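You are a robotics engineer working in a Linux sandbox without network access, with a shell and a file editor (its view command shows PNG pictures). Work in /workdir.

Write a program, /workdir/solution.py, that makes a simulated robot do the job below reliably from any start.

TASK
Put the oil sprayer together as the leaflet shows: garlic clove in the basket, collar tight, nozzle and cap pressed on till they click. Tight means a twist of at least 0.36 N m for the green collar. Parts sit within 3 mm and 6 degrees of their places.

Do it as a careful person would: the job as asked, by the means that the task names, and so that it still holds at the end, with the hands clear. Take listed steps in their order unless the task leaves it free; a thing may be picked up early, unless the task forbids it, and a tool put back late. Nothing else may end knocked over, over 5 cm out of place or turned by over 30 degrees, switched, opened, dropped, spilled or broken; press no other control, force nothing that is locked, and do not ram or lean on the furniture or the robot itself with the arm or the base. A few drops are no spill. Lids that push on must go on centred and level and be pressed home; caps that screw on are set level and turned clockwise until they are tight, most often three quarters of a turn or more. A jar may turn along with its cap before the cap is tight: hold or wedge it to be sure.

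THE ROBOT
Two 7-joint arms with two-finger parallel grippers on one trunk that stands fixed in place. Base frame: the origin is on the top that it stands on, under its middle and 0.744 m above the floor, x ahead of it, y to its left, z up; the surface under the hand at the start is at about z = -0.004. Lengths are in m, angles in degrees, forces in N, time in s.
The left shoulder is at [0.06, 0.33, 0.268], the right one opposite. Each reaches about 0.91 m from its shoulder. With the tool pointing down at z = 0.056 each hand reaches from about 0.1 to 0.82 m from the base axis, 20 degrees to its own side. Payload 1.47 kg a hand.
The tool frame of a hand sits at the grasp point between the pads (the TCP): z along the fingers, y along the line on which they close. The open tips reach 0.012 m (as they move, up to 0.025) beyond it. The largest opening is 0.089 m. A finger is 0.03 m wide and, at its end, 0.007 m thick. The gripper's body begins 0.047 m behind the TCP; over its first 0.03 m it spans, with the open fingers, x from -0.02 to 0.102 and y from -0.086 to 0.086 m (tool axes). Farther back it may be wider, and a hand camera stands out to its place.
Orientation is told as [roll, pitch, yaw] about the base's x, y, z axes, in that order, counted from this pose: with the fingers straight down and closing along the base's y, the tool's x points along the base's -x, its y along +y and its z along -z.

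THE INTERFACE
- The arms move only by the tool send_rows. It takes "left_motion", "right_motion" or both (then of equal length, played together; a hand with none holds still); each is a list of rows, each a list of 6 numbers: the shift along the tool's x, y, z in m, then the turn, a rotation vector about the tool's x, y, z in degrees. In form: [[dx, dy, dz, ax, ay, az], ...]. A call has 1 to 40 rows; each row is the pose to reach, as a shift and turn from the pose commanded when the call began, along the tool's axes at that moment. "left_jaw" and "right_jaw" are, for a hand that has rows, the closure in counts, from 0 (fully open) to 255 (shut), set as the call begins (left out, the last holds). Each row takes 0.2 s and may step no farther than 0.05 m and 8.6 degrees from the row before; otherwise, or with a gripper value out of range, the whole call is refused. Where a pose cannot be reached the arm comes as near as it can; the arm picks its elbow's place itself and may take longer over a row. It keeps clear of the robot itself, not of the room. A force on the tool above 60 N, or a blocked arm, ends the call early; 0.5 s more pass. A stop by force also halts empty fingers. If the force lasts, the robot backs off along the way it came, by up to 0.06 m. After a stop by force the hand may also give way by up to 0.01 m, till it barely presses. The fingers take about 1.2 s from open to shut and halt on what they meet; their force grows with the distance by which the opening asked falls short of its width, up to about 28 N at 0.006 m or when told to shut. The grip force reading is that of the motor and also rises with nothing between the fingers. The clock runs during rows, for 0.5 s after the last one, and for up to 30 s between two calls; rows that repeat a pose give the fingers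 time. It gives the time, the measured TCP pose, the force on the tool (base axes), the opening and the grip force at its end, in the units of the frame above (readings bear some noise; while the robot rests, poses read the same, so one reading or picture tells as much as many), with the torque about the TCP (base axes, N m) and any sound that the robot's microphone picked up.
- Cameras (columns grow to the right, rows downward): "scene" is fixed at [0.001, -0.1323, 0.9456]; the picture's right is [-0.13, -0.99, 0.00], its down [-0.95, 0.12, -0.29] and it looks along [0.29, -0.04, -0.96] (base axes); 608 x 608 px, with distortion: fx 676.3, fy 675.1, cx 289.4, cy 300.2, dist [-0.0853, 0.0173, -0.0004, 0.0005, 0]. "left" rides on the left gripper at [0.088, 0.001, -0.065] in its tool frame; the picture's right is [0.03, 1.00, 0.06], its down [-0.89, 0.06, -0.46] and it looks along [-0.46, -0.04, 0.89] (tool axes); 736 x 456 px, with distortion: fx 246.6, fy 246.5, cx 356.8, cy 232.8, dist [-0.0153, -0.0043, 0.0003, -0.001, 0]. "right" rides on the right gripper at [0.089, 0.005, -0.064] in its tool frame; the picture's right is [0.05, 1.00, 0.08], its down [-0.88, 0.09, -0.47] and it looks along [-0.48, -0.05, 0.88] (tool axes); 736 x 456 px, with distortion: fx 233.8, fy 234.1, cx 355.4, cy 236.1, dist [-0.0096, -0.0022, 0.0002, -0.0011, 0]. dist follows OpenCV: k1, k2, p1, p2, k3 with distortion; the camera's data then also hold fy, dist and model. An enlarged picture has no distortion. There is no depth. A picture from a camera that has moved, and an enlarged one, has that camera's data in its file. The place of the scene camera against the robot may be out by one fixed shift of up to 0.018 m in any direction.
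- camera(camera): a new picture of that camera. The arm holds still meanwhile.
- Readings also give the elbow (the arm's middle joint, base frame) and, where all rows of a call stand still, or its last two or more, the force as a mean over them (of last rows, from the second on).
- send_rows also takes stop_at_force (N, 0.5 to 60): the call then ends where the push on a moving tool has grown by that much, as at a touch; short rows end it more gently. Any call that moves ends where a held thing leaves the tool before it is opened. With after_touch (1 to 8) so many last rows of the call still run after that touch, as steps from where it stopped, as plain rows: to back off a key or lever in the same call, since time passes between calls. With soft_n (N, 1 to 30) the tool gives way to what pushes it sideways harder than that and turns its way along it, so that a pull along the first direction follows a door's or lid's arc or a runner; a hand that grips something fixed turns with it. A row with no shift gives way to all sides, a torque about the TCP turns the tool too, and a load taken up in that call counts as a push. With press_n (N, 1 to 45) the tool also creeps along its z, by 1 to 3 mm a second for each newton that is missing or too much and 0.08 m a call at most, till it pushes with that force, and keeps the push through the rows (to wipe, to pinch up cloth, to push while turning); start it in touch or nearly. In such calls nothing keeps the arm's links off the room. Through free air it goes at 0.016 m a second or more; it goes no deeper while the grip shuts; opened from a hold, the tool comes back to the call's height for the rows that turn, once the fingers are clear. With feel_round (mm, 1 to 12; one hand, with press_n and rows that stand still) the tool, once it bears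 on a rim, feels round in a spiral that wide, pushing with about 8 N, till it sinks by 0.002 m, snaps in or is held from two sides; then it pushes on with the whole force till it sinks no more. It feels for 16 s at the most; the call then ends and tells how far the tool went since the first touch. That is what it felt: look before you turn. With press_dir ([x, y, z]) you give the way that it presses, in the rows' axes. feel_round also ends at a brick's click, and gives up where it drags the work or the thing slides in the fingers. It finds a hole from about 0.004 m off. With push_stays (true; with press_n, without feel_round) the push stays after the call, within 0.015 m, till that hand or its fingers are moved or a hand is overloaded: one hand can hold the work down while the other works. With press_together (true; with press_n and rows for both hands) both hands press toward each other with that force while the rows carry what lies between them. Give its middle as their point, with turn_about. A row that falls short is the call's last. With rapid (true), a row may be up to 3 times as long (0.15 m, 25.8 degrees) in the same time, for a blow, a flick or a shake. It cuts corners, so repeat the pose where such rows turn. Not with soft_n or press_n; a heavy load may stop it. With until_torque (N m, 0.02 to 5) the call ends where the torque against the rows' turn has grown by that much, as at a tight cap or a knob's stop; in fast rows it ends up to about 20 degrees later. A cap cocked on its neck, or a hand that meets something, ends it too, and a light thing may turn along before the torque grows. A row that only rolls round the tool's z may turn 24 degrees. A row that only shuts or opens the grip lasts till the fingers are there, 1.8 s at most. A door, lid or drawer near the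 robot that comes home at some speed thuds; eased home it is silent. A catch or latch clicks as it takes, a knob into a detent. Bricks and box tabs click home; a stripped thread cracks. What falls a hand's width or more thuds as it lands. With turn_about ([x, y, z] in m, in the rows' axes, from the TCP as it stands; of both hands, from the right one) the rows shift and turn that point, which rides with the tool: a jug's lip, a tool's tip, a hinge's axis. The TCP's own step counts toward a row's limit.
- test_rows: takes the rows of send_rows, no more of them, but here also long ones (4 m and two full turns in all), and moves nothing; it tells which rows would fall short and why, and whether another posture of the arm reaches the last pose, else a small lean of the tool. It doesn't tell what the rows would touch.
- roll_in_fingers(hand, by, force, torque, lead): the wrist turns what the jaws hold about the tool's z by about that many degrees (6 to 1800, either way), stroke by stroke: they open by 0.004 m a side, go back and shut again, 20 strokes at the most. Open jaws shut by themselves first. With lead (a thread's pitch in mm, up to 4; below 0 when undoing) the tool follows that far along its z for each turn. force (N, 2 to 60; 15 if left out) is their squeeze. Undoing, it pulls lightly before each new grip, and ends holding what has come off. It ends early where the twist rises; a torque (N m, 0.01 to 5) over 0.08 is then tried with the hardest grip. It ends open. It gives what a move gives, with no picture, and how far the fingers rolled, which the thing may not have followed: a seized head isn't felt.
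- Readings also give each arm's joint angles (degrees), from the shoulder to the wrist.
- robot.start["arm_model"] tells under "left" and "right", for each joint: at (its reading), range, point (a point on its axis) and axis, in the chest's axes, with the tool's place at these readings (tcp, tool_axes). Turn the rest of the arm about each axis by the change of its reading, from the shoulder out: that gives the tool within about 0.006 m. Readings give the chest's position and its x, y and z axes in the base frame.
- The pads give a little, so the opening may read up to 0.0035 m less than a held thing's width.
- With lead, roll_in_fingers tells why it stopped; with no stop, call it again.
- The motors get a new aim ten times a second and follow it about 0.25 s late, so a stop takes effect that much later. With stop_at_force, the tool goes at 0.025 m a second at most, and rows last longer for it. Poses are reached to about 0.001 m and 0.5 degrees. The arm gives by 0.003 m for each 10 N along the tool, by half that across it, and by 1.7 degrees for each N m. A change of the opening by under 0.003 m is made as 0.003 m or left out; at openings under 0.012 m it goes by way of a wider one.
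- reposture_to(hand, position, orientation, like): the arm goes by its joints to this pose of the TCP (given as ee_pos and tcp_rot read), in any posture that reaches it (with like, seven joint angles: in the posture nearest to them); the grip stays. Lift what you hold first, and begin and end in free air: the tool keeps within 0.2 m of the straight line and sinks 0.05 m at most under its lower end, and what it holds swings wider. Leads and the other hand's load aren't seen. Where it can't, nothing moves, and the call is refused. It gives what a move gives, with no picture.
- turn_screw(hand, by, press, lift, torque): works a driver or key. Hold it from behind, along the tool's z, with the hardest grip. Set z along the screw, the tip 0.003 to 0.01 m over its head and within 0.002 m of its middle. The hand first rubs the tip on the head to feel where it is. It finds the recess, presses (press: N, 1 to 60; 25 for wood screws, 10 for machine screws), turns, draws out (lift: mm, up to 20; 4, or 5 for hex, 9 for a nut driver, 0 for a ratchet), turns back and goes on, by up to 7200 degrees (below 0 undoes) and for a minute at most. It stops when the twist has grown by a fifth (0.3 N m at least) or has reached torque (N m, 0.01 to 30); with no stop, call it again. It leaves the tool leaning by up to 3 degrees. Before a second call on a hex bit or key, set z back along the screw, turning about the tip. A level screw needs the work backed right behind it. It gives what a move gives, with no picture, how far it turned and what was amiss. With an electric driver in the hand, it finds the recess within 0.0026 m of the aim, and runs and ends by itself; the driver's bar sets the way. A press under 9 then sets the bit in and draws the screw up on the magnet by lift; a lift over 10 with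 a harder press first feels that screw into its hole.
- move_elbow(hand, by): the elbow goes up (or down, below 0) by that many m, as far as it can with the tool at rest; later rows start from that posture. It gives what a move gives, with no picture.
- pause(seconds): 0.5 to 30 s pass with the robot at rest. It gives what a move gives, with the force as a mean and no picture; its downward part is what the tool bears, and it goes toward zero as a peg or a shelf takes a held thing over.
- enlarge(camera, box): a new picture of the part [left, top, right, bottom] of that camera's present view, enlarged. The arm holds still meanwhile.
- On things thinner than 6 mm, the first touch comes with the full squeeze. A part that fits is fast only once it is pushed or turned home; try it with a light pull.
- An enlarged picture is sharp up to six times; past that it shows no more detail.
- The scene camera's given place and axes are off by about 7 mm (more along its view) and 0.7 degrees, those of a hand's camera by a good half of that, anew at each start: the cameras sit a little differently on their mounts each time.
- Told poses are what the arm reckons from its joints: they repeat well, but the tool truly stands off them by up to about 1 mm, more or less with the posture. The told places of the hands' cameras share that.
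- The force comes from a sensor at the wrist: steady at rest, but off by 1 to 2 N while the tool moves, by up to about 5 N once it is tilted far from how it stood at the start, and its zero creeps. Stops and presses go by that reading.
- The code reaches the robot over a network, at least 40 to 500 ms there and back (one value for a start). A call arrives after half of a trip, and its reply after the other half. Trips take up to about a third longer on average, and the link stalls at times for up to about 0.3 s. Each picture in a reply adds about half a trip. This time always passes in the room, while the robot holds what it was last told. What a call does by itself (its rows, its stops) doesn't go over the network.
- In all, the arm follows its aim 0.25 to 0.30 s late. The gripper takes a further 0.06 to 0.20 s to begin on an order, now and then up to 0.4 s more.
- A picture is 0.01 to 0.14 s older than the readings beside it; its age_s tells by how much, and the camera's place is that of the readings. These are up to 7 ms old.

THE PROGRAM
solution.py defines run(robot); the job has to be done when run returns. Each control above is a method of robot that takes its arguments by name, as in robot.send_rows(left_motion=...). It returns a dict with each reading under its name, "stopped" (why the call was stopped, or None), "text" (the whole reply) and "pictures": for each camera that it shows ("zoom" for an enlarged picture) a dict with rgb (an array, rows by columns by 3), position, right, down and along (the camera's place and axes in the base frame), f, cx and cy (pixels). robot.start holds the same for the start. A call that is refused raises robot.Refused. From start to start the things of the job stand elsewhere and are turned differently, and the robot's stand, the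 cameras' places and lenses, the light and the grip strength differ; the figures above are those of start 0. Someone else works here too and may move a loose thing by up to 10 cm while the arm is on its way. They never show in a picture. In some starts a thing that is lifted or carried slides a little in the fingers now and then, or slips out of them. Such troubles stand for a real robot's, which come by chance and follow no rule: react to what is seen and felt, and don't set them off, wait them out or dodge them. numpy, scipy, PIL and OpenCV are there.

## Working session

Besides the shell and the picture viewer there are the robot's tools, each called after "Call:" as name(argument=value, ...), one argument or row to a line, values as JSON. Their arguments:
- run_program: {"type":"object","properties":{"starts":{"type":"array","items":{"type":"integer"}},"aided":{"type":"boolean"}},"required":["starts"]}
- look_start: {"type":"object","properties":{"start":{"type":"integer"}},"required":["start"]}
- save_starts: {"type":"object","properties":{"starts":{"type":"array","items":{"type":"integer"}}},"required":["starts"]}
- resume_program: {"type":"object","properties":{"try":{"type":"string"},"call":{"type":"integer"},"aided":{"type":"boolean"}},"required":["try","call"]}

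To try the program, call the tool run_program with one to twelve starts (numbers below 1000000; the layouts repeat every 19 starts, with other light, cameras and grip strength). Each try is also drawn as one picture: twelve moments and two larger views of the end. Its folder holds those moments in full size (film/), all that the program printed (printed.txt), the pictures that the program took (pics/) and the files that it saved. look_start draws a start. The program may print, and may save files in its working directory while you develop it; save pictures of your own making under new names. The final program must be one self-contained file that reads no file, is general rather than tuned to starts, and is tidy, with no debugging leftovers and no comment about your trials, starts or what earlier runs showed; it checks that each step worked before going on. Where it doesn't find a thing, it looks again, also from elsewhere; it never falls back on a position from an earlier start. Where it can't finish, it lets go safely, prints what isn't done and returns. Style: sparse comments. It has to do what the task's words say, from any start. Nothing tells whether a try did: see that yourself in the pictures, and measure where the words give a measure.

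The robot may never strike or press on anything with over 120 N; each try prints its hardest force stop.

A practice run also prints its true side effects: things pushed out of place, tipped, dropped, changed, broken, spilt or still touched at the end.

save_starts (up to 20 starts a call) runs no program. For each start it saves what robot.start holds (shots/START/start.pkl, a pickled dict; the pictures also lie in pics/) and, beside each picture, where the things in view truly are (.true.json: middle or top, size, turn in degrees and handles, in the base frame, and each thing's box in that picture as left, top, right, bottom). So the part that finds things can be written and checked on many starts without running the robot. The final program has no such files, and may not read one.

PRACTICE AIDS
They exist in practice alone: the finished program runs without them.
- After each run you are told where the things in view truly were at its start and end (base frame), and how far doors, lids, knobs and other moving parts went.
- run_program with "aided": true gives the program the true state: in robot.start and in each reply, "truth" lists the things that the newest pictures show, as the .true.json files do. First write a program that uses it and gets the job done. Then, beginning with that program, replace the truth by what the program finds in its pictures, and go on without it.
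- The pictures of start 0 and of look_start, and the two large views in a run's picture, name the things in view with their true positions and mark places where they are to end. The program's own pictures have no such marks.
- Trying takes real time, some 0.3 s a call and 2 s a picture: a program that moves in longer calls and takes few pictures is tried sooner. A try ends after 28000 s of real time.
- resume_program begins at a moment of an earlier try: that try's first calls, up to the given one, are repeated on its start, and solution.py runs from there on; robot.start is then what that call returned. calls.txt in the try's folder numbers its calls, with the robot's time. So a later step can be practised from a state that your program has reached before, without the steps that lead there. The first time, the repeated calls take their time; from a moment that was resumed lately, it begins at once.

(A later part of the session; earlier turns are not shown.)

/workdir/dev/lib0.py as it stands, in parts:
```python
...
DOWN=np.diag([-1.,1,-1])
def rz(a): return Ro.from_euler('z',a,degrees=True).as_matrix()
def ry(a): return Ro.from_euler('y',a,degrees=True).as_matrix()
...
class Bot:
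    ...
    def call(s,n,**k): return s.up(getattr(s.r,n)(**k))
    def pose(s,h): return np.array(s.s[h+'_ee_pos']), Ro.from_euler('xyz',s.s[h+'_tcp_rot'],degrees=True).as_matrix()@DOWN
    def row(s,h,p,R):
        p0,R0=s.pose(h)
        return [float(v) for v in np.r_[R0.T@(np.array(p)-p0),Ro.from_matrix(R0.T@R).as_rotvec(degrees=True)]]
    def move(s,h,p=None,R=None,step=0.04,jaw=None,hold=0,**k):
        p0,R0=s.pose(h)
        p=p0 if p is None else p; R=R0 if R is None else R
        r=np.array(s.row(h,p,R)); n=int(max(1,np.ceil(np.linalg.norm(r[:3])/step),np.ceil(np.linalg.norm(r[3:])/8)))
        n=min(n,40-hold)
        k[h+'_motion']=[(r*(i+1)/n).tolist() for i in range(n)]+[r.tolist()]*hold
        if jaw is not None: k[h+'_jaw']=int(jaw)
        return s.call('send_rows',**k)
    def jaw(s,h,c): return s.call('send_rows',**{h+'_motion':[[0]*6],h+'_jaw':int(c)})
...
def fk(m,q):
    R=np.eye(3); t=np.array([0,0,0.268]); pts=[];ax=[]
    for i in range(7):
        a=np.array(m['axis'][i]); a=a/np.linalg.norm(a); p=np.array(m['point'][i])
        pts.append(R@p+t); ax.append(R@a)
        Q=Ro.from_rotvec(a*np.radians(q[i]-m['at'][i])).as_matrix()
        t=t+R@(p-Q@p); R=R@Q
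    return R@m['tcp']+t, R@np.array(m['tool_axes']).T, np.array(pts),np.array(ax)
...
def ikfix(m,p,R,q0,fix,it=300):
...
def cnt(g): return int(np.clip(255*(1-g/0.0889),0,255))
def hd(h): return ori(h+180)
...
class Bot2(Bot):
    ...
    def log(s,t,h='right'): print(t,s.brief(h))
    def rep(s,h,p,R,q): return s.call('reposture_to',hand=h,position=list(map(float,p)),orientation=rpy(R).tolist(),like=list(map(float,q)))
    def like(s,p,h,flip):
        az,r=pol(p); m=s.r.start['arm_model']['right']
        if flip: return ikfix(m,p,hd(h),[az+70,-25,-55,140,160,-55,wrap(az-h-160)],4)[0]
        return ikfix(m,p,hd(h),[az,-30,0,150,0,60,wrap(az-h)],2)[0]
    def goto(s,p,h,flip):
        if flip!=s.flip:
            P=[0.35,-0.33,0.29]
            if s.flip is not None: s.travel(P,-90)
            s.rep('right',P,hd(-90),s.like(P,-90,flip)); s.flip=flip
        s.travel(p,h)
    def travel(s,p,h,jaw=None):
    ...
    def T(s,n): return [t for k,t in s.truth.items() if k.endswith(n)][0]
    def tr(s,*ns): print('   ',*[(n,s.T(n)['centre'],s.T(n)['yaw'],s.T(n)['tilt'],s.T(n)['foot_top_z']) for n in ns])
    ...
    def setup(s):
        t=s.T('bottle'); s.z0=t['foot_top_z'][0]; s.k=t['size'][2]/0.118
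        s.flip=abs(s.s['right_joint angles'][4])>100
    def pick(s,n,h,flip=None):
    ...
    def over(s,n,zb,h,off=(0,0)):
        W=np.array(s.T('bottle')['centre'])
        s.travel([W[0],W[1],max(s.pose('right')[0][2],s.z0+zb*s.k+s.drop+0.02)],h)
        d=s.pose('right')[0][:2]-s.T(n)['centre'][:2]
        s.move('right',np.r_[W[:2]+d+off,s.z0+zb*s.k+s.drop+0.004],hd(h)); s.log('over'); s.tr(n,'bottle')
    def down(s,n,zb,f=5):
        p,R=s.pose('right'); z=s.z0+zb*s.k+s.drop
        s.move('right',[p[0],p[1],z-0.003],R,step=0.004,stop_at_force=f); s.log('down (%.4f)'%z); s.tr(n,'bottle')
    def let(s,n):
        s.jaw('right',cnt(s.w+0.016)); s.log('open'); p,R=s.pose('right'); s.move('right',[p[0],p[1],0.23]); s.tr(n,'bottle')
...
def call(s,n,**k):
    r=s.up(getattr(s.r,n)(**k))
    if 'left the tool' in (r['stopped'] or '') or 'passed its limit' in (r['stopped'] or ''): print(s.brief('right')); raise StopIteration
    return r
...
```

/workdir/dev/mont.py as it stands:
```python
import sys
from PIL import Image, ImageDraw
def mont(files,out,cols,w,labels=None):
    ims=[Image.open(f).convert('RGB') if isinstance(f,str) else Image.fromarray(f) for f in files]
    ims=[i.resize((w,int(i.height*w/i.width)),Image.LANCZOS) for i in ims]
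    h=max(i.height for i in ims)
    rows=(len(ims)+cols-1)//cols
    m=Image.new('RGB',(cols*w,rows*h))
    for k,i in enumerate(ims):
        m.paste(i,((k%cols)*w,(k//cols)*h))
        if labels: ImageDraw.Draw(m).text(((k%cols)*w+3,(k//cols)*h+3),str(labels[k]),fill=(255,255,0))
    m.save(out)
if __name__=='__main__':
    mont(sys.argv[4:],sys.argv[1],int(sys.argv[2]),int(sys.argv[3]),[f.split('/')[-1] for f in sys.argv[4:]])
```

```bash
cd /workdir; sed 's/ *$//' runs/009*/printed.txt | cut -c1-600; python3 dev/mont.py /tmp/m.png 3 500 $(ls runs/009*/pics/*.png | tail -3)
```

```text
dict_keys(['stopped', 'text', 'clock', 'left_ee_pos', 'left_tcp_rot', 'left_contact_force', 'left_wrist_torque', 'left_finger_gap', 'left_grasp_force', 'left_joint angles', 'left_elbow', 'right_ee_pos', 'right_tcp_rot', 'right_contact_force', 'right_wrist_torque', 'right_finger_gap', 'right_grasp_force', 'right_joint angles', 'right_elbow', "right joints allow a turn about the tool's z of", 'chest position', 'chest axes', 'stopped in row 14 (right hand)', 'truth', 'pictures', 'arm_model'])
[  99.1838   36.1515  -67.2748  161.8185  125.1392  116.8645 -160.    ] 2.528441039349321e-06
left 160.6 l [257.4 -19.6 137.1] [-159.0 89.9 -75.7] F[-0.1 -0.6 0.5] T[0.08 -0.02 0.00] g88.7
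left 161.8 l [197.3 -13.8 86.9] [155.2 90.0 -121.9] F[-0.5 -0.7 0.3] T[0.06 -0.02 0.04] g88.7
left 164.2 l [194.5 -38.4 76.2] [163.6 90.0 -113.6] F[0.1 -0.5 -0.1] T[-0.01 0.00 -0.04] g88.7  {'left hand out of reach, approached as far as the arm can': 'row 2 (row 2: the arm would meet the other arm; short by 0.025 m and 0.0 degrees)'}
[81.4, 36.0, -36.9, 162.0, 131.6, 113.4, -175.0]
left 166.5 l [194.8 -38.0 76.3] [-38.3 90.0 44.4] F[1.0 -0.2 0.1] T[-0.03 0.01 -0.06] g56.1
r 166.5 r [190.6 -67.5 150.0] [-0.1 -0.1 90.1] F[-0.6 -0.3 0.3] T[0.00 -0.07 0.00] g53.7
    ('collar', [0.191, -0.068, 0.137], -98.0, 0, [0.12, 0.153]) ('bottle', [0.191, -0.068, 0.06], 58.0, 0, [-0.001, 0.121])
60 every row is in reach
90 every row is in reach
120 every row is in reach
150 every row is in reach
-60 every row is in reach
-90 every row is in reach
-120 every row is in reach
-150 every row is in reach
```

View /tmp/m.png

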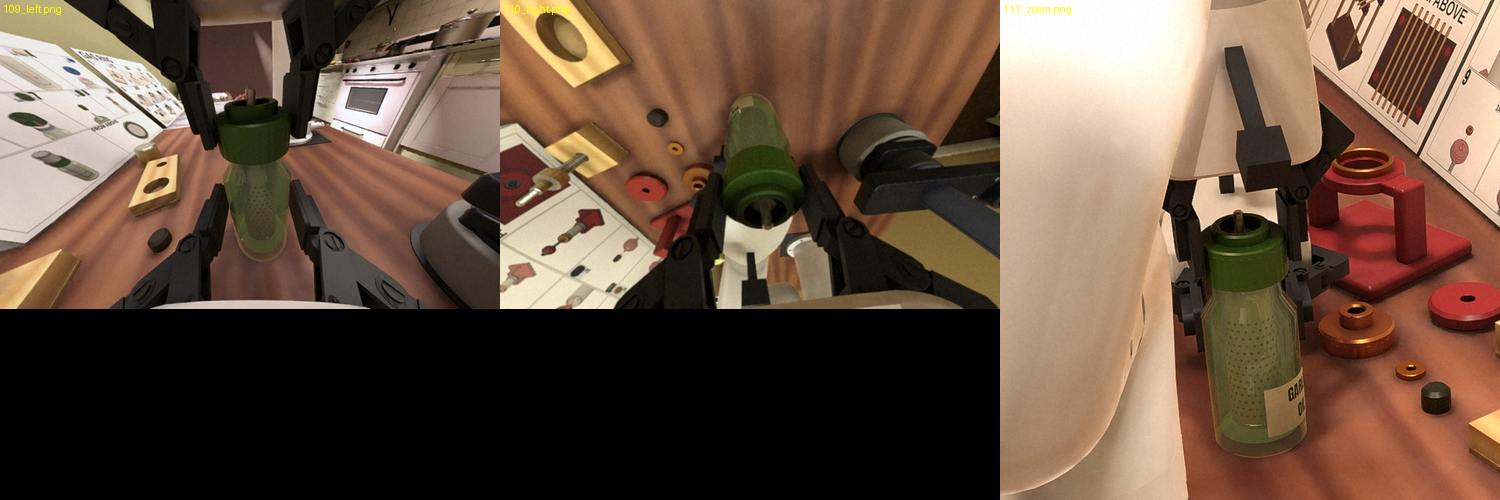

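```bash
cd /workdir; head -3 runs/009*/calls.txt; tail -3 runs/009*/calls.txt; cat > solution.py <<'EOF'
import sys; sys.path.insert(0,'/workdir/dev')
from lib0 import *
def run(robot):
  try:
    b=Bot2(robot); b.setup()
    m=robot.start['arm_model']['left']
    R=rz(-97)@ry(-90)@DOWN@rz(180); c=np.array(b.T('bottle')['centre']); c[2]=b.z0+0.068
    P=c-0.05*R[:,2]+[0.06,0,0.07]
    q,e=ikfix(m,P,R,[102,43,-36,157,164,110,-160],6)
    b.rep('left',P,R,q); print(q,b.s['left_joint angles'],b.s['left_elbow'])
    b.move('left',c-0.055*R[:,2]+[0,0,0.02],R); print(b.s['left_joint angles'],b.s['left_elbow'],b.s['right_elbow'],fk(robot.start['arm_model']['right'],b.s['right_joint angles'])[2][4])
    def probe():
        for z in (0.03,0.05,0.07,0.09):
            print(z,b.call('test_rows',left_motion=[b.row('left',np.r_[c[:2],z]-k*R[:,2],R) for k in (0.055,0.0)])['text'][:150])
    probe()
    b.jaw('right',cnt(0.07))
    p,Rr=b.pose('right')
    b.move('right',p+[0,0,0.05]); probe()
    b.move('right',p+[0,0,0.14])
    b.goto(p+[0,0,0.08],-60,False); b.move('right',p); print(b.s['right_joint angles']); probe()
    b.move('left',c-0.008*R[:,2],R,stop_at_force=6); b.log('left','left'); print(b.s['left_joint angles'])
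    b.jaw('left',255); b.log('left','left'); b.log('r'); b.tr('collar','bottle')
    for a in (20,40,-30,-60,-90,-120,-150):
        print(a,b.call('test_rows',right_motion=[[0,0,0.008,0,0,a]])['text'][:150])
  finally: print(' '*3000)
EOF
```

```text
1 2.3 s send_rows
2 4.6 s reposture_to
3 6.7 s send_rows
85 169.4 s camera
86 169.9 s camera
87 170.4 s enlarge
```

Call:
resume_program(
  try="008_start12",
  call=72,
  aided=true,
)

```text
start 12: the program ran to its end; ended at 189 s after 30 calls; force stops 0; side effects: spray bottle is still touched; picture: runs/010_start12/film.png
truly, at the start (base frame, m): garlic oil bottle middle [0.365, -0.325, 0.06], turned 61.0 degrees; infuser basket middle [0.253, -0.125, 0.054], turned -166.0 degrees; peeled garlic clove middle [0.265, -0.494, 0.006], turned -15.0 degrees; blue seal middle [0.245, -0.31, 0.004], turned -122.0 degrees; white pump middle [0.392, -0.418, 0.036], turned -84.0 degrees; green collar middle [0.45, -0.458, 0.015], turned -97.0 degrees; green nozzle middle [0.288, -0.452, 0.007], turned 94.0 degrees; steel cap middle [0.437, -0.291, 0.019], turned 123.0 degrees; threaded spindle middle [0.407, -0.04, 0.051], turned 111.0 degrees; spindle holder middle [0.407, -0.04, 0.013], turned -69.0 degrees; red hand grip middle [0.376, 0.044, 0.005], turned -99.0 degrees; black thumb nut middle [0.311, -0.076, 0.007], turned 100.0 degrees; bronze washer middle [0.308, -0.026, 0.001], turned -139.0 degrees; bronze press head middle [0.286, 0.034, 0.012], turned 85.0 degrees; pasta press leaflet middle [0.549, 0.139, 0.132], turned -85.0 degrees; pump holder middle [0.362, -0.19, 0.01], turned -71.0 degrees
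truly, at the end (base frame, m): garlic oil bottle middle [0.191, -0.068, 0.06], turned 59.0 degrees; infuser basket middle [0.191, -0.068, 0.069], turned -120.0 degrees; blue seal middle [0.191, -0.068, 0.124], turned -113.0 degrees; white pump middle [0.191, -0.068, 0.125], turned -12.0 degrees; green collar middle [0.191, -0.068, 0.137], turned -98.0 degrees; green nozzle middle [0.288, -0.452, 0.007], turned 94.0 degrees; steel cap middle [0.437, -0.291, 0.019], turned 123.0 degrees; black thumb nut middle [0.311, -0.076, 0.007], turned 100.0 degrees; bronze washer middle [0.308, -0.026, 0.001], turned -139.0 degrees; bronze press head middle [0.286, 0.034, 0.012], turned 85.0 degrees; threaded spindle middle [0.407, -0.04, 0.051], turned 111.0 degrees; red hand grip middle [0.376, 0.044, 0.005], turned -99.0 degrees; spindle holder middle [0.407, -0.04, 0.013], turned -69.0 degrees; pump holder middle [0.362, -0.19, 0.01], turned -71.0 degrees; pasta press stand middle [0.333, 0.168, 0.041], turned -63.0 degrees; fettuccine die middle [0.263, 0.287, 0.007], turned -39.0 degrees
```

```bash
cd /workdir; sed 's/ *$//' runs/010*/printed.txt | cut -c1-600; tail -1 runs/010*/calls.txt
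```

```text
[  99.1838   36.1515  -67.2748  161.8185  125.1392  116.8645 -160.    ] [96.5, 33.1, -65.7, 161.5, 122.6, 114.2, -161.9] [0.0871, 0.1481, 0.5018]
[88.5, 38.6, -46.6, 165.5, 130.4, 119.6, -172.8] [0.104, 0.1199, 0.4741] [0.1589, -0.3077, 0.5481] [0.19   0.0078 0.3973]
0.03 left hand would fall short: row 1, 2 (row 1: the arm would meet the other arm; short by 0.056 m and 0.0 degrees; another posture of the arm reaches th
0.05 left hand would fall short: row 1, 2 (row 1: the arm would meet the other arm; short by 0.037 m and 0.0 degrees; another posture of the arm reaches th
0.07 left hand would fall short: row 1, 2 (row 1: the arm would meet the other arm; short by 0.016 m and 0.0 degrees; another posture of the arm reaches th
0.09 every row is in reach
0.03 left hand would fall short: row 1, 2 (row 1: the arm would meet the other arm; short by 0.043 m and 0.0 degrees; another posture of the arm reaches th
0.05 left hand would fall short: row 1, 2 (row 1: the arm would meet the other arm; short by 0.023 m and 0.0 degrees; another posture of the arm reaches th
0.07 every row is in reach
0.09 every row is in reach
[25.7, -36.5, 37.8, 156.7, 25.6, 56.5, 102.8]
0.03 every row is in reach
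0.05 every row is in reach
0.07 every row is in reach
0.09 every row is in reach
left 184.5 l [191.3 -61.3 66.8] [-154.2 90.0 -70.9] F[-0.1 -0.4 0.1] T[0.02 -0.01 0.00] g88.7
[87.9, 39.7, -36.1, 159.9, 141.2, 114.5, -171.2]
left 186.8 l [191.4 -61.1 66.9] [-151.2 90.0 -67.8] F[-0.3 -1.0 0.3] T[-0.01 -0.01 0.05] g59.8
r 186.8 r [191.3 -67.3 150.5] [-0.1 0.2 119.9] F[-0.3 0.3 0.3] T[-0.04 -0.02 -0.01] g69.7
    ('collar', [0.191, -0.068, 0.137], -98.0, 0, [0.12, 0.153]) ('bottle', [0.191, -0.068, 0.06], 59.0, 0, [-0.001, 0.121])
20 every row is in reach
40 every row is in reach
-30 every row is in reach
-60 every row is in reach
-90 every row is in reach
-120 every row is in reach
-150 every row is in reach

102 189.1 s test_rows
```

```bash
cd /workdir; cat > solution.py <<'EOF'
import sys; sys.path.insert(0,'/workdir/dev')
from lib0 import *
def run(robot):
  try:
    b=Bot2(robot); b.setup()
    b.move('right',None,hd(60))
    done=False
    for stroke in range(8):
        b.jaw('right',255); b.log('grip')
        for k in range(2):
            r=b.call('send_rows',right_motion=[[0,0,0,0,0,6*(i+1)] for i in range(15)],press_n=5,until_torque=0.5); b.log('turn'); b.tr('collar','bottle')
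            if r['stopped']: done=True; break
        if done: break
        b.jaw('right',cnt(0.066)); b.move('right',None,hd(-30)); b.move('right',None,hd(60))
    b.call('pause',seconds=0.5); b.log('rest')
    for k in range(3):
        b.call('send_rows',right_motion=[[0,0,0,0,0,1]]); b.log('1deg')
    b.tr('collar','bottle')
    b.w=0.054; b.let('collar')
    b.pick('nozzle',-90); b.over('nozzle',.157,-60)
  finally: print(' '*3000)
EOF
```

```text
(no output)
```

Call:
resume_program(
  try="010_start12",
  call=95,
  aided=true,
)

```text
start 12: the program ran to its end; ended at 351 s after 59 calls; force stops 0; side effects: spray bottle is still touched; spray nozzle is still touched; picture: runs/011_start12/film.png
truly, at the start (base frame, m): garlic oil bottle middle [0.365, -0.325, 0.06], turned 61.0 degrees; infuser basket middle [0.253, -0.125, 0.054], turned -166.0 degrees; peeled garlic clove middle [0.265, -0.494, 0.006], turned -15.0 degrees; blue seal middle [0.245, -0.31, 0.004], turned -122.0 degrees; white pump middle [0.392, -0.418, 0.036], turned -84.0 degrees; green collar middle [0.45, -0.458, 0.015], turned -97.0 degrees; green nozzle middle [0.288, -0.452, 0.007], turned 94.0 degrees; steel cap middle [0.437, -0.291, 0.019], turned 123.0 degrees; threaded spindle middle [0.407, -0.04, 0.051], turned 111.0 degrees; spindle holder middle [0.407, -0.04, 0.013], turned -69.0 degrees; red hand grip middle [0.376, 0.044, 0.005], turned -99.0 degrees; black thumb nut middle [0.311, -0.076, 0.007], turned 100.0 degrees; bronze washer middle [0.308, -0.026, 0.001], turned -139.0 degrees; bronze press head middle [0.286, 0.034, 0.012], turned 85.0 degrees; pasta press leaflet middle [0.549, 0.139, 0.132], turned -85.0 degrees; pump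 holder middle [0.362, -0.19, 0.01], turned -71.0 degrees
truly, at the end (base frame, m): garlic oil bottle middle [0.191, -0.067, 0.06], turned 52.0 degrees; infuser basket middle [0.191, -0.066, 0.069], turned -127.0 degrees; blue seal middle [0.192, -0.066, 0.124], turned -120.0 degrees; white pump middle [0.191, -0.066, 0.125], turned -21.0 degrees; green collar middle [0.191, -0.067, 0.127], turned 51.0 degrees; green nozzle middle [0.192, -0.066, 0.175], turned 133.0 degrees; steel cap middle [0.437, -0.291, 0.019], turned 123.0 degrees; black thumb nut middle [0.311, -0.076, 0.007], turned 100.0 degrees; bronze washer middle [0.308, -0.026, 0.001], turned -139.0 degrees; bronze press head middle [0.286, 0.034, 0.012], turned 85.0 degrees; threaded spindle middle [0.407, -0.04, 0.051], turned 111.0 degrees; red hand grip middle [0.376, 0.044, 0.005], turned -99.0 degrees; spindle holder middle [0.407, -0.04, 0.013], turned -69.0 degrees; pump holder middle [0.362, -0.19, 0.01], turned -71.0 degrees; pasta press stand middle [0.333, 0.168, 0.041], turned -63.0 degrees; fettuccine die middle [0.263, 0.287, 0.007], turned -39.0 degrees
```

```bash
cd /workdir; sed 's/ *$//' runs/011*/printed.txt | cut -c1-400; tail -1 runs/011*/calls.txt
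```

```text
grip 193.1 r [191.2 -67.0 150.2] [0.1 0.0 -120.0] F[-0.8 -1.3 1.7] T[-0.07 0.00 -0.02] g54.1
turn 196.9 r [192.0 -67.4 149.4] [0.1 0.0 150.0] F[0.1 0.0 4.5] T[-0.56 0.23 0.02] g54.1
    ('collar', [0.191, -0.067, 0.136], 172.0, 0, [0.119, 0.153]) ('bottle', [0.191, -0.067, 0.06], 58.0, 0, [-0.001, 0.121])
turn 200.8 r [190.8 -67.4 148.9] [0.1 0.5 60.2] F[-3.3 -6.1 7.5] T[0.03 0.14 0.03] g54.1
    ('collar', [0.191, -0.067, 0.135], 82.0, 0, [0.118, 0.152]) ('bottle', [0.191, -0.067, 0.06], 58.0, 0, [-0.001, 0.122])
grip 212.3 r [191.0 -67.1 147.8] [0.0 -0.1 -120.2] F[-1.4 0.5 0.3] T[0.07 -0.06 0.00] g54.1
turn 216.1 r [191.7 -67.3 147.0] [0.1 0.0 149.6] F[-2.0 -5.1 5.5] T[0.52 -0.20 0.03] g54.1
    ('collar', [0.191, -0.067, 0.135], -8.0, 0, [0.118, 0.151]) ('bottle', [0.191, -0.067, 0.06], 58.0, 0, [-0.001, 0.121])
turn 220.0 r [190.9 -67.8 146.5] [0.1 0.0 59.8] F[-3.5 -3.0 5.2] T[0.06 0.06 0.04] g54.1
    ('collar', [0.192, -0.067, 0.134], -98.0, 0, [0.117, 0.151]) ('bottle', [0.191, -0.067, 0.06], 57.0, 0, [-0.001, 0.122])
grip 230.1 r [191.1 -66.7 145.6] [-0.1 0.0 -120.0] F[-1.6 0.3 1.0] T[0.08 -0.03 0.00] g54.1
turn 233.9 r [191.6 -67.6 144.8] [-0.1 0.1 149.9] F[-0.5 0.4 5.2] T[-0.40 0.18 0.02] g54.1
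    ('collar', [0.191, -0.067, 0.133], 172.0, 0, [0.117, 0.15]) ('bottle', [0.191, -0.067, 0.06], 57.0, 0, [-0.001, 0.121])
turn 237.8 r [191.1 -67.3 144.0] [0.0 0.2 60.1] F[-3.3 -2.9 6.4] T[-0.15 0.12 0.03] g54.1
    ('collar', [0.192, -0.066, 0.133], 82.0, 0, [0.116, 0.15]) ('bottle', [0.191, -0.066, 0.06], 57.0, 0, [-0.001, 0.122])
grip 249.1 r [191.2 -66.8 143.8] [-0.1 -0.2 -120.0] F[-1.5 1.2 0.5] T[-0.05 0.05 0.01] g54.1
turn 253.0 r [191.5 -67.3 143.0] [-0.1 -0.1 150.0] F[-0.1 -0.1 2.9] T[-0.09 0.04 -0.02] g54.1
    ('collar', [0.191, -0.067, 0.132], -8.0, 0, [0.115, 0.149]) ('bottle', [0.191, -0.067, 0.06], 56.0, 0, [-0.001, 0.121])
turn 256.8 r [191.4 -67.2 142.2] [0.1 0.4 60.1] F[-3.6 -2.3 5.0] T[0.16 0.01 0.03] g54.1
    ('collar', [0.192, -0.067, 0.131], -98.0, 0, [0.115, 0.148]) ('bottle', [0.192, -0.067, 0.06], 56.0, 0, [-0.001, 0.122])
grip 267.9 r [191.0 -66.7 141.0] [-0.1 0.1 -119.8] F[-0.9 0.5 0.7] T[-0.01 0.03 -0.02] g54.1
turn 271.8 r [191.5 -67.3 140.2] [-0.1 0.1 150.0] F[-0.4 -0.9 6.0] T[-0.01 0.08 0.03] g54.1
    ('collar', [0.191, -0.067, 0.131], 172.0, 0, [0.114, 0.147]) ('bottle', [0.191, -0.067, 0.06], 55.0, 0, [-0.001, 0.121])
turn 275.7 r [191.0 -67.3 139.4] [0.0 0.1 60.1] F[-3.2 -0.6 3.4] T[-0.12 0.05 0.03] g54.1
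    ('collar', [0.192, -0.066, 0.13], 82.0, 0, [0.113, 0.147]) ('bottle', [0.192, -0.066, 0.06], 55.0, 0, [-0.001, 0.121])
grip 286.4 r [191.4 -66.5 139.4] [0.0 0.2 -119.9] F[-1.1 -0.5 3.0] T[-0.07 0.03 0.00] g54.1
turn 290.2 r [191.4 -66.8 138.7] [0.1 0.0 149.8] F[-0.9 -0.1 4.5] T[-0.54 0.18 0.03] g54.1
    ('collar', [0.191, -0.067, 0.129], -8.0, 0, [0.113, 0.146]) ('bottle', [0.191, -0.067, 0.06], 54.0, 0, [-0.001, 0.121])
turn 294.1 r [191.2 -67.2 137.9] [0.1 0.1 60.1] F[-3.0 -1.3 5.6] T[0.20 0.21 0.03] g54.1
    ('collar', [0.191, -0.067, 0.129], -98.0, 0, [0.112, 0.145]) ('bottle', [0.191, -0.067, 0.06], 54.0, 0, [-0.001, 0.121])
grip 304.8 r [191.0 -66.4 137.1] [-0.1 0.2 -120.1] F[-1.2 1.4 0.4] T[-0.36 -0.07 0.02] g54.1
turn 308.7 r [191.2 -66.6 136.5] [0.0 0.2 149.8] F[-0.9 -0.9 4.6] T[0.12 0.11 0.04] g54.1
    ('collar', [0.191, -0.066, 0.128], 172.0, 0, [0.111, 0.145]) ('bottle', [0.191, -0.067, 0.06], 53.0, 0, [-0.001, 0.121])
turn 312.6 r [190.8 -67.1 135.7] [-0.1 0.0 60.0] F[-3.5 -2.2 6.6] T[0.16 0.19 0.06] g54.1
    ('collar', [0.191, -0.067, 0.128], 82.0, 0, [0.111, 0.144]) ('bottle', [0.191, -0.067, 0.06], 53.0, 0, [-0.001, 0.121])
grip 323.3 r [190.8 -66.7 134.0] [0.0 0.0 -120.0] F[-0.6 0.9 0.4] T[-0.26 0.02 0.10] g54.1
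turn 325.8 r [191.0 -66.5 133.8] [0.0 0.0 -149.2] F[-0.2 -1.1 1.6] T[0.23 0.23 0.01] g54.1 row 6 (right hand): the torque grew by the amount asked
    ('collar', [0.191, -0.067, 0.127], 53.0, 0, [0.111, 0.144]) ('bottle', [0.191, -0.067, 0.06], 52.0, 0, [-0.001, 0.121])
rest 327.1 r [191.0 -66.4 133.8] [0.0 0.1 -148.9] F[0.3 -0.8 0.5] T[0.38 0.09 -0.11] g54.1
1deg 328.1 r [190.8 -66.5 133.8] [0.0 0.0 -149.5] F[0.4 -0.2 0.1] T[0.14 -0.08 -0.09] g54.1
1deg 329.1 r [190.7 -66.4 133.8] [0.0 0.1 -150.2] F[0.6 -0.4 0.9] T[0.07 0.25 0.49] g54.1
1deg 330.2 r [190.7 -66.4 133.8] [0.0 0.0 -151.0] F[0.5 -0.5 0.8] T[0.06 0.22 0.49] g54.1
    ('collar', [0.191, -0.067, 0.127], 51.0, 0, [0.111, 0.144]) ('bottle', [0.191, -0.067, 0.06], 51.0, 0, [-0.001, 0.121])
open 331.6 r [190.8 -66.3 133.8] [0.0 0.1 -151.6] F[0.4 0.2 0.0] T[-0.02 0.06 -0.01] g70.0
    ('collar', [0.191, -0.067, 0.127], 51.0, 0, [0.111, 0.144]) ('bottle', [0.191, -0.067, 0.06], 52.0, 0, [-0.001, 0.121])
nozzle grip 344.2 r [288.7 -452.5 28.0] [0.0 -0.1 89.9] F[0.1 0.3 0.2] T[-0.04 0.01 0.00] g16.3
    ('nozzle', [0.289, -0.452, 0.007], 94.0, 0, [-0.001, 0.016])
lift 346.9 r [287.6 -452.0 199.9] [-0.2 0.0 89.9] F[0.2 0.1 -0.1] T[0.00 0.02 0.00] g16.3
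over 351.2 r [191.4 -66.4 194.9] [0.0 -0.1 120.0] F[0.2 0.3 0.2] T[-0.04 0.03 0.00] g16.3
    ('nozzle', [0.191, -0.066, 0.174], 133.0, 0, [0.166, 0.183]) ('bottle', [0.191, -0.067, 0.06], 52.0, 0, [-0.001, 0.121])

154 351.2 s send_rows
```

```bash
cd /workdir; cat > solution.py <<'EOF'
import sys; sys.path.insert(0,'/workdir/dev')
from lib0 import *
def run(robot):
  try:
    b=Bot2(robot); b.setup(); b.w=0.0166; b.drop=0.0292
    for n,zb in (('nozzle',.148),('cap',.133)):
        if n=='cap': b.pick('cap',-90); b.over('cap',.167,-60)
        b.down(n,zb,4)
        for k in range(16):
            r=b.call('send_rows',right_motion=[[0,0,0.0015,0,0,0]]); b.log('push')
            if 'heard' in r or r['right_contact_force'][2]>45: break
        b.tr(n,'pump')
        for k in range(2):
            r=b.call('send_rows',right_motion=[[0,0,0.0015,0,0,0]]); b.log('push')
        b.tr(n,'pump')
        b.call('send_rows',right_motion=[[0,0,-b.s['right_contact_force'][2]*0.0003,0,0,0]]); b.log('relax')
        b.let(n)
    b.jaw('left',0); p,R=b.pose('left'); b.move('left',p-0.05*R[:,2]+[0,0,0.02]); b.move('left',p-0.05*R[:,2]+[0.06,0,0.12]); b.log('l','left')
  finally: print(' '*3000)
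EOF
```

```text
(no output)
```

Call:
resume_program(
  try="011_start12",
  call=154,
  aided=true,
)

```text
start 12: the program ran to its end; ended at 416 s after 45 calls; force stops 0; side effects: none; picture: runs/012_start12/film.png
truly, at the start (base frame, m): garlic oil bottle middle [0.365, -0.325, 0.06], turned 61.0 degrees; infuser basket middle [0.253, -0.125, 0.054], turned -166.0 degrees; peeled garlic clove middle [0.265, -0.494, 0.006], turned -15.0 degrees; blue seal middle [0.245, -0.31, 0.004], turned -122.0 degrees; white pump middle [0.392, -0.418, 0.036], turned -84.0 degrees; green collar middle [0.45, -0.458, 0.015], turned -97.0 degrees; green nozzle middle [0.288, -0.452, 0.007], turned 94.0 degrees; steel cap middle [0.437, -0.291, 0.019], turned 123.0 degrees; threaded spindle middle [0.407, -0.04, 0.051], turned 111.0 degrees; spindle holder middle [0.407, -0.04, 0.013], turned -69.0 degrees; red hand grip middle [0.376, 0.044, 0.005], turned -99.0 degrees; black thumb nut middle [0.311, -0.076, 0.007], turned 100.0 degrees; bronze washer middle [0.308, -0.026, 0.001], turned -139.0 degrees; bronze press head middle [0.286, 0.034, 0.012], turned 85.0 degrees; pasta press leaflet middle [0.549, 0.139, 0.132], turned -85.0 degrees; pump holder middle [0.362, -0.19, 0.01], turned -71.0 degrees
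truly, at the end (base frame, m): garlic oil bottle middle [0.191, -0.066, 0.06], turned 51.0 degrees; infuser basket middle [0.192, -0.066, 0.069], turned -128.0 degrees; white pump middle [0.192, -0.065, 0.125], turned -21.0 degrees; green collar middle [0.191, -0.066, 0.127], turned 51.0 degrees; steel cap middle [0.191, -0.066, 0.157], turned 154.0 degrees; bronze press head middle [0.286, 0.034, 0.012], turned 85.0 degrees; bronze washer middle [0.308, -0.026, 0.001], turned -139.0 degrees; black thumb nut middle [0.311, -0.076, 0.007], turned 100.0 degrees; threaded spindle middle [0.407, -0.04, 0.051], turned 111.0 degrees; red hand grip middle [0.376, 0.044, 0.005], turned -99.0 degrees; spindle holder middle [0.407, -0.04, 0.013], turned -69.0 degrees; pasta press stand middle [0.333, 0.168, 0.041], turned -63.0 degrees; pump holder middle [0.362, -0.19, 0.01], turned -71.0 degrees; pasta press leaflet middle [0.549, 0.139, 0.132], turned -85.0 degrees; fettuccine die middle [0.263, 0.287, 0.007], turned -39.0 degrees; white piston middle [0.227, 0.397, 0.013], turned -79.0 degrees
```

```bash
cd /workdir; sed 's/ *$//' runs/012*/printed.txt | cut -c1-400; tail -1 runs/012*/calls.txt
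```

```text
down (0.1825) 353.0 r [191.5 -65.8 189.6] [0.1 -0.2 119.9] F[-0.9 0.1 1.2] T[-0.02 0.03 0.00] g16.3 row 4 (right hand): touch
    ('nozzle', [0.192, -0.066, 0.169], 133.0, 0, [0.16, 0.178]) ('bottle', [0.191, -0.066, 0.06], 52.0, 0, [-0.001, 0.121])
push 354.0 r [191.3 -66.2 189.6] [-0.1 -0.3 119.9] F[0.3 1.7 2.7] T[0.01 0.01 0.00] g16.3
push 355.0 r [191.8 -65.8 188.3] [0.0 -0.2 119.9] F[-0.8 -0.7 6.0] T[0.00 0.06 -0.01] g16.3
push 356.1 r [191.8 -65.9 188.2] [-0.1 -0.3 119.9] F[-0.4 0.4 6.7] T[0.01 0.04 -0.01] g16.3
push 357.2 r [191.7 -65.8 188.1] [-0.1 -0.3 120.0] F[-1.2 -0.6 10.5] T[-0.03 0.07 0.00] g16.3
push 358.2 r [191.8 -65.7 187.9] [-0.1 -0.2 120.0] F[-1.6 -1.9 13.2] T[-0.06 0.10 0.00] g16.3
push 359.3 r [192.0 -65.4 187.7] [-0.1 -0.2 120.0] F[-2.3 -2.7 15.7] T[-0.09 0.10 0.01] g16.3
push 360.3 r [192.1 -65.3 187.2] [-0.1 -0.2 120.0] F[-2.8 -3.3 17.7] T[-0.12 0.11 0.01] g16.3
push 361.4 r [192.3 -65.2 186.7] [-0.2 -0.3 120.0] F[-3.0 -3.3 19.8] T[-0.11 0.16 0.01] g16.3
push 362.4 r [192.5 -64.9 186.4] [-0.2 -0.2 120.0] F[-3.6 -4.1 21.8] T[-0.12 0.15 0.00] g16.3
push 363.4 r [192.6 -64.8 185.9] [-0.3 -0.3 120.0] F[-3.9 -4.8 25.2] T[-0.14 0.17 0.00] g16.3
push 364.5 r [192.8 -64.5 185.6] [-0.3 -0.3 120.0] F[-4.4 -5.6 27.1] T[-0.13 0.16 0.01] g16.3
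push 365.6 r [192.6 -64.6 180.7] [-0.2 -0.3 120.0] F[-4.1 -3.9 20.8] T[-0.14 0.12 -0.01] g16.3  {'heard': 'snap'}
    ('nozzle', [0.193, -0.064, 0.161], 134.0, 0, [0.152, 0.17]) ('pump', [0.192, -0.065, 0.125], -21.0, 0, [0.088, 0.162])
push 366.6 r [192.7 -64.4 180.7] [-0.3 -0.3 120.0] F[-4.2 -4.6 23.8] T[-0.14 0.14 0.00] g16.3
push 367.6 r [192.9 -64.1 180.7] [-0.3 -0.3 120.0] F[-4.8 -5.3 26.1] T[-0.16 0.13 0.01] g16.3
    ('nozzle', [0.193, -0.064, 0.161], 134.0, 0, [0.152, 0.17]) ('pump', [0.193, -0.064, 0.125], -20.0, 0, [0.088, 0.162])
relax 368.7 r [192.2 -65.1 180.5] [-0.2 -0.3 120.0] F[-2.0 -0.2 10.5] T[-0.01 0.07 0.02] g16.3
open 371.0 r [191.9 -65.8 180.7] [-0.2 -0.3 120.0] F[0.2 0.3 0.1] T[-0.04 0.03 0.00] g32.3
    ('nozzle', [0.192, -0.065, 0.161], 134.0, 0, [0.152, 0.169]) ('bottle', [0.191, -0.066, 0.06], 52.0, 0, [-0.001, 0.121])
cap grip 384.6 r [437.2 -289.9 37.2] [0.0 0.0 90.1] F[-0.1 0.2 0.7] T[-0.02 0.00 0.00] g42.8
    ('cap', [0.437, -0.291, 0.019], 123.0, 0, [-0.001, 0.039])
lift 386.6 r [436.2 -291.6 200.2] [0.1 -0.1 90.1] F[0.1 0.1 -0.2] T[-0.01 0.01 -0.01] g42.8
over 390.6 r [190.7 -65.7 215.4] [0.0 -0.1 120.2] F[0.0 0.2 -0.4] T[-0.03 -0.01 0.00] g42.8
    ('cap', [0.191, -0.066, 0.195], 154.0, 0, [0.174, 0.215]) ('bottle', [0.191, -0.066, 0.06], 52.0, 0, [-0.001, 0.121])
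down (0.1757) 393.7 r [191.4 -65.3 179.1] [0.0 -0.1 120.2] F[0.1 0.1 -0.2] T[0.00 0.01 0.00] g42.8 row 11 (right hand): touch
    ('cap', [0.192, -0.066, 0.158], 154.0, 0, [0.138, 0.179]) ('bottle', [0.191, -0.066, 0.06], 52.0, 0, [-0.001, 0.121])
push 394.7 r [191.4 -65.2 179.0] [-0.1 -0.2 120.2] F[0.0 -0.3 2.3] T[-0.07 0.06 0.00] g42.8
push 395.7 r [191.4 -65.1 178.9] [-0.1 -0.2 120.2] F[-0.5 -1.0 6.3] T[-0.07 0.05 0.00] g42.8
push 396.8 r [191.4 -64.7 179.0] [0.0 -0.1 120.2] F[-1.6 -2.5 9.8] T[-0.13 0.10 0.00] g42.8
push 397.8 r [191.4 -64.7 178.9] [-0.1 -0.1 120.2] F[-2.1 -2.9 13.5] T[-0.16 0.14 0.00] g42.8
push 398.9 r [191.5 -64.6 178.9] [-0.1 -0.1 120.2] F[-2.7 -3.6 15.7] T[-0.17 0.14 0.00] g42.8
push 399.9 r [191.6 -64.2 178.9] [0.0 -0.1 120.2] F[-3.5 -5.0 20.4] T[-0.27 0.19 0.01] g42.8
push 400.9 r [192.2 -64.1 178.9] [0.0 0.0 120.2] F[-4.0 -6.2 23.0] T[-0.33 0.21 0.01] g42.8
push 402.0 r [192.2 -64.1 178.8] [0.0 -0.1 120.2] F[-4.6 -6.5 26.6] T[-0.34 0.23 0.00] g42.8
push 403.0 r [192.3 -64.0 178.8] [-0.1 -0.1 120.2] F[-4.9 -6.9 28.8] T[-0.35 0.22 0.00] g42.8
push 404.0 r [192.1 -63.8 177.8] [0.0 -0.1 120.2] F[-5.4 -8.7 32.0] T[-0.45 0.35 -0.01] g42.8  {'heard': 'snap'}
    ('cap', [0.192, -0.064, 0.157], 154.0, 0, [0.137, 0.178]) ('pump', [0.193, -0.064, 0.125], -20.0, 0, [0.088, 0.162])
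push 405.1 r [192.2 -63.5 177.7] [0.0 -0.2 120.3] F[-5.8 -8.5 33.6] T[-0.38 0.40 0.03] g42.8
push 406.1 r [191.8 -63.8 172.3] [-0.2 -0.2 120.1] F[-4.9 -5.6 23.6] T[-0.14 0.19 -0.05] g42.8
    ('cap', [0.192, -0.064, 0.157], 154.0, 0, [0.137, 0.178]) ('pump', [0.193, -0.064, 0.125], -20.0, 0, [0.088, 0.162])
relax 407.2 r [191.6 -64.4 172.1] [-0.2 -0.3 120.2] F[-2.2 -0.1 9.8] T[-0.12 0.12 0.00] g42.8
open 409.4 r [190.8 -64.9 172.2] [-0.1 -0.1 120.1] F[0.0 0.2 -0.2] T[-0.03 0.00 0.00] g59.8
    ('cap', [0.191, -0.066, 0.157], 154.0, 0, [0.137, 0.177]) ('bottle', [0.191, -0.066, 0.06], 51.0, 0, [-0.001, 0.121])
l 415.9 l [259.4 -10.4 186.6] [-0.3 90.0 82.2] F[0.0 -0.6 0.2] T[0.04 -0.03 -0.02] g88.7

199 415.9 s send_rows
```

```bash
cd /workdir
cat > solution.py <<'EOF'
import sys; sys.path.insert(0,'/workdir/dev')
from lib0 import *
def run(robot):
  try:
    b=Bot2(robot); b.flip=False; out=[]
    b.move('left',[0.33,0.28,0.36])
    p,R=b.pose('right'); b.move('right',[p[0],p[1],0.38])
    b.rep('right',[0.3,-0.6,0.36],hd(-90),b.like([0.3,-0.6,0.36],-90,False))
    c=robot.start['pictures']['right']
    for x,y,h,pitch in ((0.28,-0.62,-90,0),(0.35,-0.44,-90,25),(0.28,-0.36,-90,0),(0.33,-0.08,-90,25),(0.38,-0.12,0,0),(0.38,-0.46,0,0),(0.30,-0.56,90,25),(0.35,-0.33,90,0),(0.29,-0.24,90,25),(0.33,0.0,90,0)):
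        b.travel([x,y,0.30],h)
        b.move('right',[x,y,0.30],hd(h)@ry(pitch),hold=1)
        f=c['f']; v=c['cy']-(f*0.15 if pitch==0 else f*0.1); hh=f*228/400; ww=f*368/400
        q=b.call('enlarge',camera='right',box=[int(c['cx']-ww),int(max(0,v-hh)),int(c['cx']+ww),int(v+hh)])['pictures']['zoom']
        out.append((*b.pose('right'),q)); b.log(np.round(b.s['right_joint angles']))
    pickle.dump((out,b.truth),open('out.pkl','wb'))
  finally: print(' '*3000)
EOF
```

```text
(no output)
```

Call:
run_program(
  starts=[7],
  aided=true,
)

```text
start 7: the program crashed; ended at 12 s after 10 calls; force stops 0; side effects: none; picture: runs/013_start7/film.png
truly, at the start (base frame, m): garlic oil bottle middle [0.296, -0.433, 0.051], turned 162.0 degrees; infuser basket middle [0.353, -0.513, 0.046], turned -16.0 degrees; peeled garlic clove middle [0.361, -0.334, -0.001], turned 31.0 degrees; blue seal middle [0.375, -0.237, -0.002], turned 27.0 degrees; white pump middle [0.185, -0.36, 0.028], turned -18.0 degrees; green collar middle [0.229, -0.587, 0.008], turned -175.0 degrees; green nozzle middle [0.258, -0.375, 0.001], turned -144.0 degrees; steel cap middle [0.229, -0.463, 0.012], turned 64.0 degrees; pasta press leaflet middle [0.486, 0.108, 0.131], turned -86.0 degrees; threaded spindle middle [0.318, -0.095, 0.052], turned 80.0 degrees; spindle holder middle [0.318, -0.095, 0.008], turned -100.0 degrees; red hand grip middle [0.3, 0.018, -0.001], turned -101.0 degrees; black thumb nut middle [0.242, -0.076, 0.001], turned 94.0 degrees; pasta press stand middle [0.266, 0.153, 0.036], turned -79.0 degrees; bronze press head middle [0.2, 0.001, 0.007], turned 94.0 degrees; oil sprayer leaflet middle [0.521, -0.34, 0.131], turned -86.0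 degrees
truly, at the end (base frame, m): garlic oil bottle middle [0.296, -0.433, 0.051], turned 162.0 degrees; infuser basket middle [0.353, -0.513, 0.046], turned -16.0 degrees; peeled garlic clove middle [0.361, -0.334, -0.001], turned 31.0 degrees; blue seal middle [0.375, -0.237, -0.002], turned 27.0 degrees; white pump middle [0.185, -0.36, 0.028], turned -18.0 degrees; green collar middle [0.229, -0.587, 0.008], turned -175.0 degrees; green nozzle middle [0.258, -0.375, 0.001], turned -144.0 degrees; steel cap middle [0.229, -0.463, 0.012], turned 64.0 degrees; oil sprayer leaflet middle [0.521, -0.34, 0.131], turned -86.0 degrees; pump holder middle [0.298, -0.245, 0.02], turned -81.0 degrees; pasta press leaflet middle [0.486, 0.108, 0.131], turned -86.0 degrees; pasta press stand middle [0.266, 0.153, 0.036], turned -79.0 degrees; white piston middle [0.188, 0.332, 0.008], turned -71.0 degrees; threaded spindle middle [0.318, -0.095, 0.052], turned 80.0 degrees; red hand grip middle [0.3, 0.018, -0.001], turned -101.0 degrees
                                                                                                                                                                                                                                                                                                                                                                                                                                                                                                                                                                                                                                                                                                                                                                                                                                                                                                                                                                                                                                                                                                                                                                                                                                                                                                                                                                                                 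                                                                                                                                                                                                                                               
Traceback (most recent call last):
  File "solution.py", line 11, in run
    b.travel([x,y,0.30],h)
    ~~~~~~~~^^^^^^^^^^^^^^
  File "/workdir/dev/lib0.py", line 109, in travel
    s.call('send_rows',right_motion=[s.row('right',*x) for x in pts[i:i+21]])
    ~~~~~~^^^^^^^^^^^^^^^^^^^^^^^^^^^^^^^^^^^^^^^^^^^^^^^^^^^^^^^^^^^^^^^^^^^
  File "/workdir/dev/lib0.py", line 146, in call
    r=s.up(getattr(s.r,n)(**k))
           ~~~~~~~~~~~~~~^^^^^
Refused: row 1 steps farther than a row can; nothing moved
```

```bash
cd /workdir; sed 's/ *$//' runs/013*/printed.txt | cut -c1-90; python3 dev/mont.py /tmp/m.png 3 560 runs/013*/pics/*zoom.png
```

```text
[-48. -22.  -4. 127.  -2.  75.  39.] 8.0 r [280.4 -620.5 300.3] [0.1 0.2 89.7] F[0.2 0.2 -
[-40. -44.  28. 143.  -5.  70.  73.] 11.4 r [349.8 -440.5 300.0] [-0.1 25.0 90.2] F[0.2 0.

Traceback (most recent call last):
  File "solution.py", line 11, in run
    b.travel([x,y,0.30],h)
    ~~~~~~~~^^^^^^^^^^^^^^
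  File "/workdir/dev/lib0.py", line 109, in travel
    s.call('send_rows',right_motion=[s.row('right',*x) for x in pts[i:i+21]])
    ~~~~~~^^^^^^^^^^^^^^^^^^^^^^^^^^^^^^^^^^^^^^^^^^^^^^^^^^^^^^^^^^^^^^^^^^^
  File "/workdir/dev/lib0.py", line 146, in call
    r=s.up(getattr(s.r,n)(**k))
           ~~~~~~~~~~~~~~^^^^^
Refused: row 1 steps farther than a row can; nothing moved
```

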